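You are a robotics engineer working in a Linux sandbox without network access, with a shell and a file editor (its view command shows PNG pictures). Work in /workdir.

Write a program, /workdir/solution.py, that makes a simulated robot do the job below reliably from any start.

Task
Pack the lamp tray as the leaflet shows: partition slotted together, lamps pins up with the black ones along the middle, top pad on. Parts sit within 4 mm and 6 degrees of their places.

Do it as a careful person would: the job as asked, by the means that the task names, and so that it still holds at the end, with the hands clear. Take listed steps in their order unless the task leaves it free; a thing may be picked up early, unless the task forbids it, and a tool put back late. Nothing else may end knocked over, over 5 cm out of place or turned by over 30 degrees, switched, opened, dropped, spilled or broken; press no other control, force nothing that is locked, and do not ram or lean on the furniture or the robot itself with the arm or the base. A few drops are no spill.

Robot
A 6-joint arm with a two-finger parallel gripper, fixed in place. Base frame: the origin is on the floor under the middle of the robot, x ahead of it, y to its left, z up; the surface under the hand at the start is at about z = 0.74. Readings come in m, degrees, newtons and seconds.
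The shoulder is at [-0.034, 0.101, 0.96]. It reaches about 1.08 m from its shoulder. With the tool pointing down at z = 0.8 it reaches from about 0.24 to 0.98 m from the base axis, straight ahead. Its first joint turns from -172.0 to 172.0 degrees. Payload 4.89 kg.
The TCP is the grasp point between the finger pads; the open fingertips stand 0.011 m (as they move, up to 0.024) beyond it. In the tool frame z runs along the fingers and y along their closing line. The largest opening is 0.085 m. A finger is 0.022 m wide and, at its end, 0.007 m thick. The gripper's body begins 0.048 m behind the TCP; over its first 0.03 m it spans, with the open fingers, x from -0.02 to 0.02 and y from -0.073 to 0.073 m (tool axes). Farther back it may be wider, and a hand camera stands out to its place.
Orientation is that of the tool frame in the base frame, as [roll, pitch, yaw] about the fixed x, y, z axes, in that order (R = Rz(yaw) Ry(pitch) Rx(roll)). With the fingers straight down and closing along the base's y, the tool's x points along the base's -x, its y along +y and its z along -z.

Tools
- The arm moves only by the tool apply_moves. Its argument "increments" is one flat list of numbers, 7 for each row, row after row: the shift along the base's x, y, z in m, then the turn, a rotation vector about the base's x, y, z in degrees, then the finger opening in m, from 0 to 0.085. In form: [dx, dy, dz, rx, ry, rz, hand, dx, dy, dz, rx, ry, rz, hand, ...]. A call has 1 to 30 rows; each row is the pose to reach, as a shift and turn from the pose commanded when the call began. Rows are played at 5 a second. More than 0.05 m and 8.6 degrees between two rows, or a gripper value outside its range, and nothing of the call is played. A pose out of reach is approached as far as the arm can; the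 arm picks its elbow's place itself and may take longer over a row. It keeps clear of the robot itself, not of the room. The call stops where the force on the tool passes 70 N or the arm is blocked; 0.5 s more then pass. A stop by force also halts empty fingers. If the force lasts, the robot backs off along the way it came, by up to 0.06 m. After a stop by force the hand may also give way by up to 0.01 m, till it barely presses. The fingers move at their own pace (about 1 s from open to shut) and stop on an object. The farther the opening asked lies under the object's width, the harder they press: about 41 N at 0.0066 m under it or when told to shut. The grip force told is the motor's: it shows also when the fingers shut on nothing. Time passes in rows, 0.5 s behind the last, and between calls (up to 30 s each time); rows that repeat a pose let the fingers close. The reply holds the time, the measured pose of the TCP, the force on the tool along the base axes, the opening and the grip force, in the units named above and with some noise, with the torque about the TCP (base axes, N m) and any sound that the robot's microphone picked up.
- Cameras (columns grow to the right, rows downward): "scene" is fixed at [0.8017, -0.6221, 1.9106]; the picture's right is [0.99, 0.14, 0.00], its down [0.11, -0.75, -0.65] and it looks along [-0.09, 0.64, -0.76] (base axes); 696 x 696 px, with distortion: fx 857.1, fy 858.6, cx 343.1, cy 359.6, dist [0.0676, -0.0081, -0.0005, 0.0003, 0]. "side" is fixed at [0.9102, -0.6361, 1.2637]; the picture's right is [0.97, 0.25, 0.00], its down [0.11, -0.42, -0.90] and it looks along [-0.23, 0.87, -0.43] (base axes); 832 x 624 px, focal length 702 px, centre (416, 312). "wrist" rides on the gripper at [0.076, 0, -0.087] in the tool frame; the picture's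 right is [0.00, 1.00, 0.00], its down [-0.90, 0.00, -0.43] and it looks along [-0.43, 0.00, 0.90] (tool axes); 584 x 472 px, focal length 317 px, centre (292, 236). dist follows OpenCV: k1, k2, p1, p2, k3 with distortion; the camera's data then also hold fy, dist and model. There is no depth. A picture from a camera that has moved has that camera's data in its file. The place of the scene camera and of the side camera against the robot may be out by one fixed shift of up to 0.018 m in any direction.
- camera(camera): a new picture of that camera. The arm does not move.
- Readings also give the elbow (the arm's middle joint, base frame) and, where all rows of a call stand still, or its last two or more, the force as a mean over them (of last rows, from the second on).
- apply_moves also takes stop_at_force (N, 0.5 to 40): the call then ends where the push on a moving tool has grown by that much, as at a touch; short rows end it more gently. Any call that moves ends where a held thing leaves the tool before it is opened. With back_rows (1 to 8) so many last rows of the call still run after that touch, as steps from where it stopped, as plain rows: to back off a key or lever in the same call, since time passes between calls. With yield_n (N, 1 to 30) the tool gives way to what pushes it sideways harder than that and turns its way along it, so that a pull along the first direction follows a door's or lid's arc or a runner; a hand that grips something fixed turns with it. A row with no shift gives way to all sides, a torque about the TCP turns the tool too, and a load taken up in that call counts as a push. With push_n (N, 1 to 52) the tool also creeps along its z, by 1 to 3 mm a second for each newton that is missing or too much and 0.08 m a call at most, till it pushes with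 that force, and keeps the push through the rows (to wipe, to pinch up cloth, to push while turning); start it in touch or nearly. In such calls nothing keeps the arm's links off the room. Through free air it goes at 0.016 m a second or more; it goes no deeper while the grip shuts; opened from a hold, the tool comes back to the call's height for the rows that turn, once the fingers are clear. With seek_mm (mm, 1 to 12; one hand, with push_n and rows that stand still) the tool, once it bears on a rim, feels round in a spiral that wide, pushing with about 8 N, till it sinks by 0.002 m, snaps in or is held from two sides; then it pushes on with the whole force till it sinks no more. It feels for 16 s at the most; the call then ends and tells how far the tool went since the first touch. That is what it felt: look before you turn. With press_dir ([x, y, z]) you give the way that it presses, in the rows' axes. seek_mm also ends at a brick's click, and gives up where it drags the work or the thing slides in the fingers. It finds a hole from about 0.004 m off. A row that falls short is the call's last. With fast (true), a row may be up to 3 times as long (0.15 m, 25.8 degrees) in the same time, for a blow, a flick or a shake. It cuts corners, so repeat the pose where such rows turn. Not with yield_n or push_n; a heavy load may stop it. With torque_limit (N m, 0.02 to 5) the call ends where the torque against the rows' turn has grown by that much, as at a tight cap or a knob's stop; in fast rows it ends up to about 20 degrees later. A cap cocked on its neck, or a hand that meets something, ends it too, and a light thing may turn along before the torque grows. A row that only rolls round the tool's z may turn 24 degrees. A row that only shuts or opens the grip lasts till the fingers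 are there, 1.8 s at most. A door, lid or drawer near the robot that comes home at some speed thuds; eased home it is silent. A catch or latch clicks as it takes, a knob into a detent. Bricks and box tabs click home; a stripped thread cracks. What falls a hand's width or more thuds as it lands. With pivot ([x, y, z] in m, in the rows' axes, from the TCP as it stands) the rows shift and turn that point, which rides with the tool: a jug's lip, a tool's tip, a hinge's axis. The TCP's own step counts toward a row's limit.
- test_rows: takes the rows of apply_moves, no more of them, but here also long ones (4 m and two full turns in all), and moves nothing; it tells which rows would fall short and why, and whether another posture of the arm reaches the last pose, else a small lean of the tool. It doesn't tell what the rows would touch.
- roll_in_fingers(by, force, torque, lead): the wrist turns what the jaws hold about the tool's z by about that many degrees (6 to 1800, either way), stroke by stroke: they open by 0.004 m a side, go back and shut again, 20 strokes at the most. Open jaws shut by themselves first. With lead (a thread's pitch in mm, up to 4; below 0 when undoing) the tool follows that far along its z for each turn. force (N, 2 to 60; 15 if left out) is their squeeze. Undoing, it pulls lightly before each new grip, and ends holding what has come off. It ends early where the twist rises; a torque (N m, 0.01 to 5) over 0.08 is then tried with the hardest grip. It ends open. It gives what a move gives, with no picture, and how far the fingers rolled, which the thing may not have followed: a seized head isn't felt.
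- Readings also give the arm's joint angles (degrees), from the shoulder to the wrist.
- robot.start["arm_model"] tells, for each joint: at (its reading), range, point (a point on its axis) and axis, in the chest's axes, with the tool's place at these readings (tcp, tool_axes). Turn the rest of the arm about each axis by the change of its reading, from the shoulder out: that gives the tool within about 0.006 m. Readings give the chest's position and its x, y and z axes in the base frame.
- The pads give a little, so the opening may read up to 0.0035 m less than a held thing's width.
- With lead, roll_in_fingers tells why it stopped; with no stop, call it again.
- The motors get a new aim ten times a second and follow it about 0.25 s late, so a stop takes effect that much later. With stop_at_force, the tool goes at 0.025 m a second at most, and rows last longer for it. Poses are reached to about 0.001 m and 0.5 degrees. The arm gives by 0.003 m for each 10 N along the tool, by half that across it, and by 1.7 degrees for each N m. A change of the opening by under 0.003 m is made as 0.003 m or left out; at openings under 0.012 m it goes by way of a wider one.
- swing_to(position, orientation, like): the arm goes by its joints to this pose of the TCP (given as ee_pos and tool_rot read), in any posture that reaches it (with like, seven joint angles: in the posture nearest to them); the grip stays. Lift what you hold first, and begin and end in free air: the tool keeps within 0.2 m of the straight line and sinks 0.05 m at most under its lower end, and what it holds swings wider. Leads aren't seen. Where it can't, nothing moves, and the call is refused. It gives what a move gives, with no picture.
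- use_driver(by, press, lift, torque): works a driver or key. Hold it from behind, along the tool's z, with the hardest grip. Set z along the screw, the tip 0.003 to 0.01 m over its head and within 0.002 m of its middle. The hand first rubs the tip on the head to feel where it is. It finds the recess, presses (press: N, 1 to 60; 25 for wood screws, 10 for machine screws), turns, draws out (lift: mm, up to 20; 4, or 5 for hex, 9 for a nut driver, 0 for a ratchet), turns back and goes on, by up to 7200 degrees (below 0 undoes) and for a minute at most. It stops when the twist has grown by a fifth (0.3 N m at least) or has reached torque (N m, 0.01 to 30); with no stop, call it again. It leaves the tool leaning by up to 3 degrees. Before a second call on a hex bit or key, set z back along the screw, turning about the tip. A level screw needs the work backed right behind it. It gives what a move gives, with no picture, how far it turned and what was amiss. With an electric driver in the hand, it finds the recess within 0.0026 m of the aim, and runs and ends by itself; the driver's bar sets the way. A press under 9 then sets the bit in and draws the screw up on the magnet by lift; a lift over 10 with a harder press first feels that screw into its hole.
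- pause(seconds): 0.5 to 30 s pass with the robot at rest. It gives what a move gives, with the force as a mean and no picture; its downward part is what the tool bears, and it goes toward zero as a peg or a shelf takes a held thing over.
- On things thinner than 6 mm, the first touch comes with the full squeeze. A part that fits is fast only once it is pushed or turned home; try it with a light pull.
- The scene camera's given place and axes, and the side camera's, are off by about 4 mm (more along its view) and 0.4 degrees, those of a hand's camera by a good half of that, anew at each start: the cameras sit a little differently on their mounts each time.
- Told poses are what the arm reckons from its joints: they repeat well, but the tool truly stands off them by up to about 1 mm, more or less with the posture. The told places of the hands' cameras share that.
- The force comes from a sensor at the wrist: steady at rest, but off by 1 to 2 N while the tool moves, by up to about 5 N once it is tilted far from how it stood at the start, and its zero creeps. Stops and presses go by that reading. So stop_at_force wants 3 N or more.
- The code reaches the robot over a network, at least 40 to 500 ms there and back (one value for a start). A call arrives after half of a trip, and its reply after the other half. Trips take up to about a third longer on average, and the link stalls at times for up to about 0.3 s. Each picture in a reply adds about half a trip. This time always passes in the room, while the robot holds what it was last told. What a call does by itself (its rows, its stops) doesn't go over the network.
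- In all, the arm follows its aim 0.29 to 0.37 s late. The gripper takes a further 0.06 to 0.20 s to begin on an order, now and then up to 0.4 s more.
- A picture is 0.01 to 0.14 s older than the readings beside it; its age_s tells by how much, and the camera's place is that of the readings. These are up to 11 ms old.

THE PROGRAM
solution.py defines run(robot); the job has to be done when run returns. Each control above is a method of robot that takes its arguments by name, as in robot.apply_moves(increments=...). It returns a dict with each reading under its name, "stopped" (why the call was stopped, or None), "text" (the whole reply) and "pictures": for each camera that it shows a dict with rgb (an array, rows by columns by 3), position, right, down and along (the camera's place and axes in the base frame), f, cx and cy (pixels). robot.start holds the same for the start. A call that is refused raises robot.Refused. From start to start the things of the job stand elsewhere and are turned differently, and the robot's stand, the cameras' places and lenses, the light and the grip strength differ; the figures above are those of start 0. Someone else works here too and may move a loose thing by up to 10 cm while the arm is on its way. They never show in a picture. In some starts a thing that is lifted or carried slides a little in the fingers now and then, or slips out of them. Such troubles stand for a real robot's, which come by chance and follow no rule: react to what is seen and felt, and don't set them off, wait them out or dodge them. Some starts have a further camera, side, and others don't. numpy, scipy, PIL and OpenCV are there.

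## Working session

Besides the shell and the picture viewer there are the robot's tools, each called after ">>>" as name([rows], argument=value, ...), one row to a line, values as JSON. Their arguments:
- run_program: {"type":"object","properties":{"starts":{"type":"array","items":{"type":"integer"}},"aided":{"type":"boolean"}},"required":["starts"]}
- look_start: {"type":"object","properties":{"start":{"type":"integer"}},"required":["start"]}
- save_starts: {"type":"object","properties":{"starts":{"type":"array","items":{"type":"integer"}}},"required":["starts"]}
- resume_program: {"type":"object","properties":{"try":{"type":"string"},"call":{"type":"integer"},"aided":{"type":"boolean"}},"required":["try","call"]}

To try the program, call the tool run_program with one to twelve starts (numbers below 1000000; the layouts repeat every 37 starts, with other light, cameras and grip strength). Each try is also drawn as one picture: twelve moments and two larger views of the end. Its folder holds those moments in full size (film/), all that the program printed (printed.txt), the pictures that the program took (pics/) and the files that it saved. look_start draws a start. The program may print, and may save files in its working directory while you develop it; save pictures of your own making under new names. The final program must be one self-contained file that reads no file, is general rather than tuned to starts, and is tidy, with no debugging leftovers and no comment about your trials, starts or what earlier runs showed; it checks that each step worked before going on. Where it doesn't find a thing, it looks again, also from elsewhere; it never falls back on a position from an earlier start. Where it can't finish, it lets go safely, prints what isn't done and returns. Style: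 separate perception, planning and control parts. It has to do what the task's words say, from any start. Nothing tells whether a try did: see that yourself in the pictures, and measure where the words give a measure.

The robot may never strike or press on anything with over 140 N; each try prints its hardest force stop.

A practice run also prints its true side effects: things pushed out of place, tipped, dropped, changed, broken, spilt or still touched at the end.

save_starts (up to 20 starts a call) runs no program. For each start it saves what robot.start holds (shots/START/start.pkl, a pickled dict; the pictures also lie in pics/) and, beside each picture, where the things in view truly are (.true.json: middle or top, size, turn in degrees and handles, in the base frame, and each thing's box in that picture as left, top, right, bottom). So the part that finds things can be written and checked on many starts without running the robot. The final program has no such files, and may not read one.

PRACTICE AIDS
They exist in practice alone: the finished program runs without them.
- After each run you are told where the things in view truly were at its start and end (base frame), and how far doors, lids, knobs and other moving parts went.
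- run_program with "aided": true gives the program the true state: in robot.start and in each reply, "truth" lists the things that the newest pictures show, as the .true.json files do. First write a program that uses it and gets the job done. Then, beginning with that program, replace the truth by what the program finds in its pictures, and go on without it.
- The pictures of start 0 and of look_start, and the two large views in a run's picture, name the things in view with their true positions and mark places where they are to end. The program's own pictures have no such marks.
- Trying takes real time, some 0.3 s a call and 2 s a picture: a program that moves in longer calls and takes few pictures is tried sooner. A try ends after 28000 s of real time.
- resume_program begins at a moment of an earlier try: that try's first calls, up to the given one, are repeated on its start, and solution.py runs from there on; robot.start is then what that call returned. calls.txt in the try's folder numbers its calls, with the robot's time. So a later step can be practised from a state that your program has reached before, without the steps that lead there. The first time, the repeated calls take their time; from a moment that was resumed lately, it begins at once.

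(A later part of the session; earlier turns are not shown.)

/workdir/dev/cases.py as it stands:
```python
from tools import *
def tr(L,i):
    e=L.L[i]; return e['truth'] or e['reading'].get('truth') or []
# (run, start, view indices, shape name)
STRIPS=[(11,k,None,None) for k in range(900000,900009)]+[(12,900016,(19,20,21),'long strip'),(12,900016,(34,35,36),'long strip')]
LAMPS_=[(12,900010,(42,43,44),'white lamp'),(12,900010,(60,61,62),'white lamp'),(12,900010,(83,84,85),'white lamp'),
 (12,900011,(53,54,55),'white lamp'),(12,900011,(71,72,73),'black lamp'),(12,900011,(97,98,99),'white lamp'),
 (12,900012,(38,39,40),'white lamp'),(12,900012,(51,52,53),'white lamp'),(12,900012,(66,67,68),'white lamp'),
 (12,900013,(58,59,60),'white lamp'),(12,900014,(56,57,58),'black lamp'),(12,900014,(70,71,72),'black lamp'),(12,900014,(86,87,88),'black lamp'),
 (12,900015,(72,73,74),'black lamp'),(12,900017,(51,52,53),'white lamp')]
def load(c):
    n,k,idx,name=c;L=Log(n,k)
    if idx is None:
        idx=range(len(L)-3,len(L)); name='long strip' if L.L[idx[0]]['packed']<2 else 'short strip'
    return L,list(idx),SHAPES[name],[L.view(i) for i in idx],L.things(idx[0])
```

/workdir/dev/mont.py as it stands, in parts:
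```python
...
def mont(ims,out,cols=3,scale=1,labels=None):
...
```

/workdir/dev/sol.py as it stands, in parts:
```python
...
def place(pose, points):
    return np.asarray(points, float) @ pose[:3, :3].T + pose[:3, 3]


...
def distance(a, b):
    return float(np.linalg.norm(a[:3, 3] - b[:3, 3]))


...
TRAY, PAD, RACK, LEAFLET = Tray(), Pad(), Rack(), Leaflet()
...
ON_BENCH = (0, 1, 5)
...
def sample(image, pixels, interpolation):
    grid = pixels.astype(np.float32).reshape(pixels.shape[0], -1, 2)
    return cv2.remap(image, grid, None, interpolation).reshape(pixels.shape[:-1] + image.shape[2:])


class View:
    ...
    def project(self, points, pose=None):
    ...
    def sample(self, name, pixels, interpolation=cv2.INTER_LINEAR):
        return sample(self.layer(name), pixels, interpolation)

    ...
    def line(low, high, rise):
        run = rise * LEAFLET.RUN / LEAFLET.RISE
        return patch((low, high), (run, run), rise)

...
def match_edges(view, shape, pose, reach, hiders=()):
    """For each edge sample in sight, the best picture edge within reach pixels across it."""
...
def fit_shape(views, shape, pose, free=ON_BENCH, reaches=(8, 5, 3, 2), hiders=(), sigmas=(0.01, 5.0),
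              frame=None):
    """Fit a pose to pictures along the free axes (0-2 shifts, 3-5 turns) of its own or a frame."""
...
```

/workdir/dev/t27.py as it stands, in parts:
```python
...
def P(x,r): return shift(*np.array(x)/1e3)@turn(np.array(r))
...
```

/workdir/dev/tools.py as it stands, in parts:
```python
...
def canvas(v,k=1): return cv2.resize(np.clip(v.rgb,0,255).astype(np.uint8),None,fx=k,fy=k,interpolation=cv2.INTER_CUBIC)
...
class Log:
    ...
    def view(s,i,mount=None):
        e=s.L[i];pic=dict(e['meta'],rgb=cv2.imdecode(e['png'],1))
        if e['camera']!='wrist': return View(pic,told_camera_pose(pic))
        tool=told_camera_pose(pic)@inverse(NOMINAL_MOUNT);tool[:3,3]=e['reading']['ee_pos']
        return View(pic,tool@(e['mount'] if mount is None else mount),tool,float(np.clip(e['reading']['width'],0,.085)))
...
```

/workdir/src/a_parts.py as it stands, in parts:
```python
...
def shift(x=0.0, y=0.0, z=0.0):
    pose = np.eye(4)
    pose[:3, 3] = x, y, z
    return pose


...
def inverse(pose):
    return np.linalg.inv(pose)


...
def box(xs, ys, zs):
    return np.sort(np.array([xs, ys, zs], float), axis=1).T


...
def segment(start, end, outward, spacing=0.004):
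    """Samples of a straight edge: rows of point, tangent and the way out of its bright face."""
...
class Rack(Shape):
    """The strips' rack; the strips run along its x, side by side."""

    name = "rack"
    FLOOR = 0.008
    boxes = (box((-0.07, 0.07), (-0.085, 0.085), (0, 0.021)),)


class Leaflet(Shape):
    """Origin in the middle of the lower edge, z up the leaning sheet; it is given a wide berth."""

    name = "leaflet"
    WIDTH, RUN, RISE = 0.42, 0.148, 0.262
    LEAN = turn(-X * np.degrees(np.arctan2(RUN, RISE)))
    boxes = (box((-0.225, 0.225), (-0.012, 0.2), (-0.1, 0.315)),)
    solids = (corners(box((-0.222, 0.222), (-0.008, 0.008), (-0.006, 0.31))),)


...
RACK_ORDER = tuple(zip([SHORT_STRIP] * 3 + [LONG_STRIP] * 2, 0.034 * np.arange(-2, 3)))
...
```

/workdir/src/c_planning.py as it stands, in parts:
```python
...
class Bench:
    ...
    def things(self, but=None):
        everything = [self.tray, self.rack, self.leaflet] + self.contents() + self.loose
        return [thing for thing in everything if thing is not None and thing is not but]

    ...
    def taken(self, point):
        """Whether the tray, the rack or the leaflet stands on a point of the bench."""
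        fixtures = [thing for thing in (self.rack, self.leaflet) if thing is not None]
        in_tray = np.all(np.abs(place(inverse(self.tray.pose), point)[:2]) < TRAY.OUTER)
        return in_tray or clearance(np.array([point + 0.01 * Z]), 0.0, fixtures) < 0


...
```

```bash
cd /workdir; n=$(grep -n "SHIFT 17" runs/019_start900064/printed.txt | head -1 | cut -d: -f1); tail -n +$n runs/019_start900064/printed.txt | grep -v -E '^ *$' | grep -v -E "^PIC|SUMMARY|tray search" | cut -c1-190 | head -40;  grep -E "^STOP" runs/019_start900064/printed.txt | tail -5 | cut -c1-220
```

```text
    SHIFT 17 [-32.6 -15.6 0.0 | 0.0 0.0 -11.1]
STOP call 723 stopped in row 18: the force on the tool changed by as much as was asked; the commanded po [0.6503, 0.1622, 0.8427] [-0.3, 0.7, 1.4] [-0.11, -0.03, -0.01] 0.006
    lowered 0.0222 (-0.2000 0.9000 0.9000) (-0.1300 0.0200 -0.0100)
    SHORT 22
    in hand [0.0 -0.0 0.1 | -0.0 -0.0 0.0] 0.9847 0.0001
STOP call 730 stopped in row 18: the force on the tool changed by as much as was asked; the commanded po [0.6503, 0.1621, 0.8426] [-0.6, 0.7, 1.8] [-0.17, -0.1, -0.02] 0.006
    in hand [-0.0 -0.0 0.0 | -0.0 0.2 -0.0] 0.9770 0.0001
    tray [0.0 0.0 0.0 | 0.0 0.0 -0.0] 0.0000 1.0000
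    LOSTTRAY
    tray [0.0 0.0 0.0 | 0.0 0.0 -0.0] 0.0000 1.0000
STOP call 764 stopped in row 9: the force on the tool passed its limit at 73 N (the readings are from af [0.6595, 0.6308, 0.9933] [-2.3, -5.1, 0.2] [0.07, -0.08, -0.25] 0.0065
STOP call 766 stopped in row 4: the force on the tool passed its limit at 85 N (the readings are from af [0.6557, 0.6458, 0.9765] [-2.8, -3.5, 0.2] [-0.01, -0.18, -0.27] 0.0065
STOP call 768 stopped in row 4: the force on the tool passed its limit at 87 N (the readings are from af [0.656, 0.6592, 0.9621] [0.1, 1.4, -2.0] [-0.18, -0.01, -0.12] 0.0057
    tray [0.0 0.0 0.0 | 0.0 0.0 -0.0] 0.0000 1.0000
STOP call 836 stopped in row 12: the force on the tool passed its limit at 74 N (the readings are from a [0.6686, 0.6675, 0.9811] [-0.5, 1.8, -2.8] [-0.24, -0.12, -0.13] 0.0
    SLIPPED top pad 680 500 [682.3 626.7 962.7 | -20.5 -13.8 92.2]
    stray top pad 3 0 Fit([636.2 653.5 736.8 | -2.3 3.2 69.1] 0.37 0.10mm) 163.1715
    stray top pad 6 0 Fit([637.4 657.3 740.2 | 0.1 0.1 -110.8] 0.45 0.05mm) 225.3985
    stray top pad 9 0 Fit([637.4 657.3 740.3 | 0.1 0.1 -110.8] 0.45 0.04mm) 235.3640
    AGAIN top pad
    pad Fit([633.4 646.1 739.8 | 0.0 0.0 69.2] 0.49 0.10mm)
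    pad Fit([674.8 755.0 739.8 | 0.0 0.0 69.2] 0.30 0.14mm)
    pad Fit([636.5 654.2 739.8 | 0.0 0.0 69.3] 0.42 0.13mm)
    pad Fit([596.3 548.0 739.8 | 0.0 0.0 69.2] 0.28 0.14mm)
    pad Fit([658.4 203.9 739.8 | 0.0 0.0 136.8] 0.22 0.15mm)
    pad Fit([777.6 134.1 739.8 | 0.0 0.0 136.7] 0.15 0.18mm)
    pad Fit([611.0 147.1 739.8 | 0.0 0.0 134.6] 0.03 0.36mm)
    pad Fit([763.7 57.3 739.8 | 0.0 0.0 46.8] 0.08 0.28mm)
    pad Fit([636.9 655.2 739.8 | 0.0 0.0 69.2] 0.44 0.15mm)
    pad Fit([596.2 548.0 739.8 | 0.0 0.0 69.2] 0.28 0.15mm)
    pad Fit([596.3 548.1 739.8 | 0.0 0.0 69.2] 0.36 0.21mm)
    pad Fit([621.5 273.5 739.8 | 0.0 0.0 48.8] 0.05 0.41mm)
    pad Fit([637.4 657.3 739.8 | 0.0 0.0 69.2] 0.53 0.07mm)
    pad Fit([595.9 547.9 739.8 | 0.0 0.0 69.3] 0.36 0.14mm)
    pad Fit([727.2 734.5 739.8 | 0.0 0.0 69.6] 0.09 0.16mm)
    pad Fit([695.1 83.2 739.8 | 0.0 0.0 137.0] 0.07 0.29mm)
    pad Fit([830.9 -162.4 739.8 | 0.0 0.0 140.4] 0.17 0.26mm)
    pad Fit([609.4 166.9 739.8 | 0.0 0.0 137.3] 0.08 0.31mm)
    pad Fit([709.8 72.3 739.8 | 0.0 0.0 137.7] 0.10 0.29mm)
    pad Fit([766.4 125.1 739.8 | 0.0 0.0 47.4] 0.09 0.27mm)
STOP call 730 stopped in row 18: the force on the tool changed by as much as was asked; the commanded po [0.6503, 0.1621, 0.8426] [-0.6, 0.7, 1.8] [-0.17, -0.1, -0.02] 0.006
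STOP call 764 stopped in row 9: the force on the tool passed its limit at 73 N (the readings are from af [0.6595, 0.6308, 0.9933] [-2.3, -5.1, 0.2] [0.07, -0.08, -0.25] 0.0065
STOP call 766 stopped in row 4: the force on the tool passed its limit at 85 N (the readings are from af [0.6557, 0.6458, 0.9765] [-2.8, -3.5, 0.2] [-0.01, -0.18, -0.27] 0.0065
STOP call 768 stopped in row 4: the force on the tool passed its limit at 87 N (the readings are from af [0.656, 0.6592, 0.9621] [0.1, 1.4, -2.0] [-0.18, -0.01, -0.12] 0.0057
STOP call 836 stopped in row 12: the force on the tool passed its limit at 74 N (the readings are from a [0.6686, 0.6675, 0.9811] [-0.5, 1.8, -2.8] [-0.24, -0.12, -0.13] 0.0
```

View /workdir/runs/019_start900064/film.png

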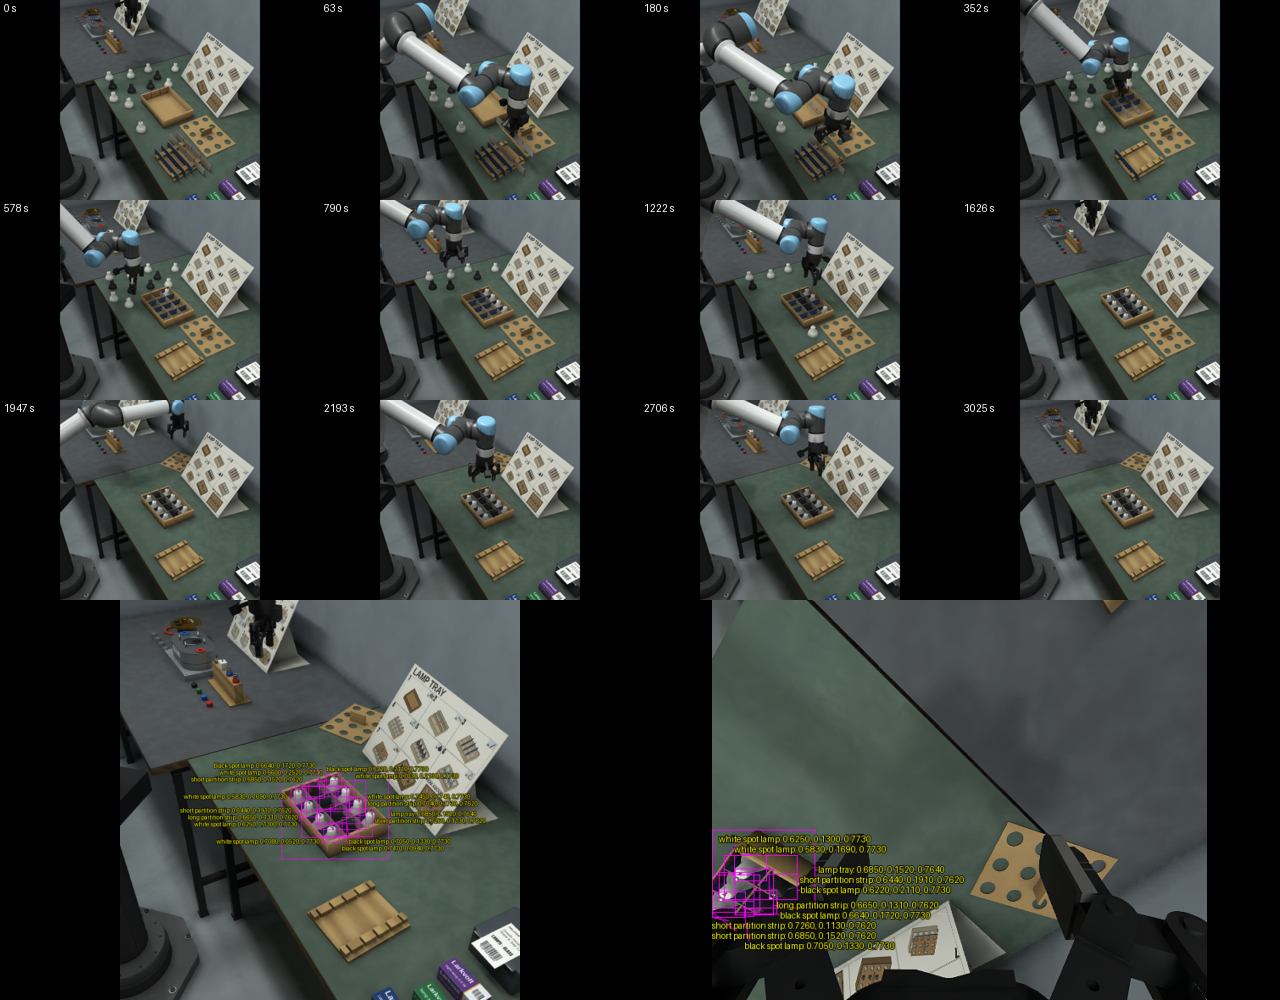

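```bash
cd /workdir && n=$(grep -n "SHIFT 0" runs/019_start900063/printed.txt | head -1 | cut -d: -f1); tail -n +$n runs/019_start900063/printed.txt | grep -v -E '^ *$' | grep -v -E "SUMMARY|tray|strip 3 0" | awk '/^PIC/{p=$2;next}{print p, $0}' | cut -c1-175 | head -50
```

```text
     SHIFT 0 [8.0 -19.8 0.0 | 0.0 0.0 4.1]
14     LOSTTRAY
18     lowered 0.0014 (-0.3000 -0.2000 3.9000) (-0.0300 -0.0400 0.0200)
19     packed long strip [0.0 0.0 0.0 | 0.0 -0.3 0.0] 0.7800
20     rack [726.0 -154.0 739.8 | 0.0 0.0 -41.0] (1.0000 0.9615 0.9200 0.9694)
20     strip Fit([748.7 -129.0 747.8 | 0.0 0.0 -41.1] 0.97 0.11mm)
21     above [0.8 -0.2 0.0 | 0.0 0.0 -0.3] 0.8542 0.0003
21     gripped 0.0027
21 STOP call 59 stopped in row 7: the held thing left the tool; the commanded pose is now the measured one [0.7483, -0.1293, 0.8774] [-0.4, -0.2, 0.2] [0.0, -0.05, 0.01] 0.0
21     SLIPPED long strip 79 282 [748.1 -129.0 826.8 | -0.0 0.0 -41.1]
27     REGRIP long strip
27     PROP long strip [757.3 -116.6 761.5 | 0.3 -0.1 -37.1] [0.0 0.0 23.7 | 0.0 180.0 0.0] [100.7 -66.2 48.0 | 0.0 0.0 45.0]
27     gripped 0.0348
27 STOP call 77 stopped in row 1: the held thing left the tool; the commanded pose is now the measured one [0.757, -0.1167, 0.7876] [-0.1, 0.0, 0.1] [0.0, 0.0, 0.03] 0.0315
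27     set down 0.0010
33     REGRIP long strip
33     PROP long strip [756.0 -118.7 761.5 | 0.3 -0.1 -37.1] [0.0 0.0 23.7 | 0.0 180.0 0.0] [100.7 -66.2 48.0 | 0.0 0.0 45.0]
33     gripped 0.0315
33     NOPICK long strip
39     REGRIP long strip
39     PROP long strip [754.8 -121.3 761.6 | 0.2 -0.1 -34.2] [0.0 0.0 23.7 | 0.0 180.0 0.0] [100.7 -66.2 48.0 | 0.0 0.0 45.0]
39     gripped 0.0315
39     NOPICK long strip
45     REGRIP long strip
45     PROP long strip [754.3 -122.5 761.5 | 0.2 -0.1 -33.2] [0.0 0.0 23.7 | 0.0 180.0 0.0] [100.7 -66.2 48.0 | 0.0 0.0 45.0]
45 STOP call 139 stopped in row 1: the held thing left the tool; the commanded pose is now the measured one [0.7544, -0.1227, 0.7876] [-0.2, 0.3, 2.4] [-0.06, -0.04, 0.03] 0.0
45     gripped 0.0312
45     NOPICK long strip
51     REGRIP long strip
51     PROP long strip [752.3 -126.4 761.5 | 0.4 -0.2 -32.8] [0.0 0.0 23.7 | 0.0 180.0 0.0] [100.7 -66.2 48.0 | 0.0 0.0 45.0]
51     gripped 0.0360
51 STOP call 163 stopped in row 18: the force on the tool changed by as much as was asked; the commanded po [0.7191, 0.0309, 0.8156] [-0.2, -0.3, 1.9] [0.02, -0.03, 0.03] 0.03
51     set down 0.0051
57     REGRIP long strip
57     SCOOP long strip [717.0 13.1 790.7 | 8.6 122.7 131.3] [0.0 16.0 35.9 | 0.0 176.1 -37.4] [241.4 -148.9 8.0 | -0.0 -0.0 -172.4]
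57     gripped 0.0027
57 STOP call 190 stopped in row 13: the force on the tool changed by as much as was asked; the commanded po [0.7494, -0.129, 0.8053] [-0.3, -0.4, 1.3] [0.06, -0.04, 0.02] 0.00
57     set down 0.0194
63     REGRIP long strip
63     PROP long strip [738.0 -141.9 761.7 | 0.4 -0.3 -41.7] [0.0 0.0 23.7 | 0.0 180.0 0.0] [100.7 -66.2 48.0 | 0.0 0.0 45.0]
63     gripped 0.0384
63     NOPICK long strip
69     REGRIP long strip
69 Stopped: a long strip could not be put into its place. Not packed: long strip, short strip, short strip, short strip, white lamp, white lamp, white lamp, white lamp, black 
69 cpu 156.843570806 calls 227 pics 70
```

```bash
cd /workdir/dev && cat > t36.py <<'E'
from t27 import *
def top(n,k,i,z):
    L=Log(n,k);v=L.view(i);r=[t for t in L.things(i) if t.shape is RACK][0].pose
    xs,ys=np.meshgrid(np.arange(-.13,.13,.0004),np.arange(-.11,.11,.0004))
    im=np.clip(v.sample('colour',v.project(place(r,np.dstack([xs,ys,xs*0+z]))),cv2.INTER_CUBIC),0,255).astype(np.uint8).copy()
    for t in np.arange(-.12,.13,.02):
        cv2.line(im,(int((t+.13)/.0004),0),(int((t+.13)/.0004),8),(255,255,0));cv2.line(im,(0,int((t+.11)/.0004)),(8,int((t+.11)/.0004)),(255,255,0))
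    return im
L=Log(18,57);i=max(i for i in range(len(L)) if L.L[i]['packed']==4 and L.L[i]['cargo'] is None and L.L[i]['camera']=='wrist' and distance(L.view(i).tool,L.things(i)[1].pose)<.2)
mont([top(18,57,i,.008),top(18,57,i,.02),canvas(Log(19,900063).view(26))],'/workdir/v/a.png',3,1)
E
python3 t36.py
```

```text
(no output)
```

View /workdir/v/a.png

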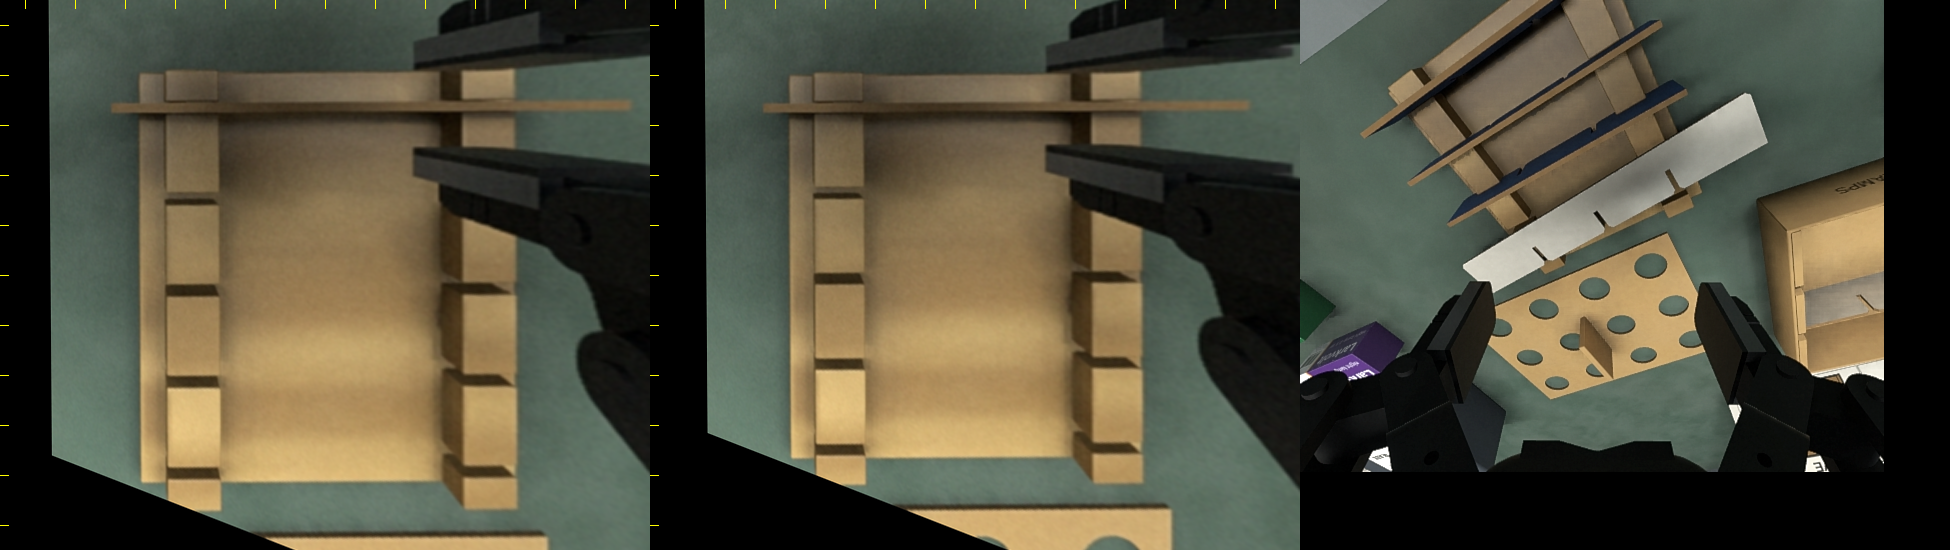

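```bash
cd /workdir && python3 - <<'E'
p='src/a_parts.py'; s=open(p).read()
old=s[s.index('    name = "rack"\n'):s.index("class Leaflet(Shape):")]
new='''    name = "rack"
    HALF, FLOOR = (0.075, 0.082), 0.008

    def __init__(self):
        (length, width), floor = self.HALF, self.FLOOR
        edges, self.boxes = [], [box((-length, length), (-width, width), (0, floor))]
        for side in (1, -1):
            self.boxes.append(box((side * 0.044, side * 0.066), (-width, width), (floor, 0.021)))
            edges.append(segment((-0.042, side * width, floor), (0.042, side * width, floor), side * Y, 0.002))
            edges.append(segment((side * length, -0.08, floor), (side * length, 0.08, floor), side * X))
        self.edges = np.vstack(edges)


'''
s=s.replace(old,new)
open(p,'w').write(s)
E
sed -i 's/clearance(np.array(\[point + 0.01 \* Z\]), 0.0, fixtures) < 0/clearance(np.array([point + 0.004 * Z]), 0.0, fixtures) < 0/' src/c_planning.py
cat > dev/t36.py <<'E'
from t27 import *
R=[]
for k in range(57,69):
    L=Log(18,k);last=0
    for line in open(L.dir+'/printed.txt'):
        if line.startswith('PIC'): last=int(line.split()[1])
        m=re.match(r'\s+strip Fit\(\[([^\]]*)\]',line)
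        if m and L.L[last]['packed'] in (1,4):
            x=[float(a) for a in m[1].replace('|','').split()];sp=P(x[:3],x[3:])
            n=L.L[last]['packed'];y=RACK_ORDER[4-n][1];th=L.things(last+1)
            guess=sp@shift(0,-y,-.008);v=L.view(last);hid=[t for t in th if isinstance(t.shape,Strip)]
            f=fit_shape([v],RACK,guess,ON_BENCH,(8,5,3,2),hid)
            mt=match_edges(v,RACK,guess,6,hid)
            # per-edge offsets in mm
            out=[]
            for ax,sg in ((0,1),(0,-1),(1,1),(1,-1)):
                s=(abs(mt.points[:,ax]-sg*RACK.HALF[ax])<1e-5)&(mt.weights>.5)
                if s.sum()<5: out.append(np.nan);continue
                p0=v.project(place(guess,mt.points[s]));d=np.zeros(3);d[ax]=sg*.001
                g=((v.project(place(guess,mt.points[s]+d))-p0)*mt.normals[s]).sum(1)
                out.append(np.median(((mt.targets[s]-p0)*mt.normals[s]).sum(1)/g))
            print(k,n,fmt(inverse(guess)@f.pose),round(f.support,2),np.round(out,1))
E
cd dev; python3 t36.py
```

```text
57 1 [-0.0 -0.1 0.0 | 0.0 0.0 0.2] 0.87 [ nan  0.2 -0.2  nan]
57 4 [-0.0 -0.1 0.0 | 0.0 0.0 0.0] 1.0 [ nan  0.  -0.3 -0.1]
58 1 [-0.1 -0.2 0.0 | 0.0 0.0 0.1] 0.94 [ nan  0.1 -0.2  nan]
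58 4 [0.1 -0.1 0.0 | 0.0 0.0 -0.1] 1.0 [ nan -0.1 -0.3 -0.1]
59 1 [-0.4 -0.2 0.0 | 0.0 0.0 0.1] 0.94 [ nan  0.4 -0.2  nan]
59 4 [-0.2 0.0 0.0 | 0.0 0.0 0.0] 1.0 [ nan  0.2 -0.1 -0.1]
60 1 [-0.4 -0.3 0.0 | 0.0 0.0 -0.3] 0.85 [ nan  0.2 -0.2  nan]
60 4 [-0.1 -0.1 0.0 | 0.0 0.0 -0.1] 1.0 [ nan  0.1 -0.2  0. ]
61 1 [-0.2 -0.3 0.0 | 0.0 0.0 -0.2] 0.91 [ nan  0.3 -0.2  nan]
61 4 [-0.1 -0.1 0.0 | 0.0 0.0 -0.0] 1.0 [ nan  0.1 -0.2 -0.1]
62 1 [-0.2 -0.4 0.0 | 0.0 0.0 -0.2] 0.96 [ nan  0.1 -0.3  nan]
62 4 [0.0 -0.1 0.0 | 0.0 0.0 -0.1] 1.0 [ nan -0.  -0.2 -0.1]
63 1 [-0.5 -0.2 0.0 | 0.0 0.0 -0.0] 0.94 [ nan  0.4 -0.2  nan]
63 4 [0.0 -0.2 0.0 | 0.0 0.0 -0.1] 1.0 [ nan -0.1 -0.3 -0. ]
64 1 [-0.2 -0.2 0.0 | 0.0 0.0 0.1] 0.96 [ nan  0.3 -0.3  nan]
64 4 [-0.0 -0.1 0.0 | 0.0 0.0 0.0] 1.0 [ nan  0.  -0.3 -0.1]
65 1 [-0.1 -0.2 0.0 | 0.0 0.0 -0.0] 0.78 [ nan  0.1 -0.2  nan]
65 4 [-0.2 -0.0 0.0 | 0.0 0.0 0.1] 1.0 [ nan  0.2 -0.  -0. ]
66 1 [-0.3 -0.3 0.0 | 0.0 0.0 -0.1] 0.96 [ nan  0.2 -0.3  nan]
66 4 [0.0 -0.2 0.0 | 0.0 0.0 -0.0] 1.0 [ nan -0.  -0.2  0.1]
67 1 [-0.1 -0.2 0.0 | 0.0 0.0 0.0] 0.92 [ nan  0.1 -0.2  nan]
67 4 [-0.2 -0.1 0.0 | 0.0 0.0 -0.1] 1.0 [ nan  0.2 -0.2 -0. ]
68 1 [-0.5 -0.5 0.0 | 0.0 0.0 -0.4] 0.89 [ nan  0.3 -0.3  nan]
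68 4 [-0.1 -0.2 0.0 | 0.0 0.0 -0.0] 1.0 [ nan  0.1 -0.3  0.1]
```

```bash
cd /workdir && ls && wc -l src/*.py dev/footer.py && cat dev/build.sh
```

```text
dev
pics
runs
shots
solution.py
src
start0
v
   414 src/a_parts.py
   612 src/b_perception.py
   441 src/c_planning.py
   121 src/d_control.py
   636 src/e_job.py
   104 dev/footer.py
  2328 total
cd /workdir; cat src/*.py dev/footer.py > ${1:-dev/sol.py}
```

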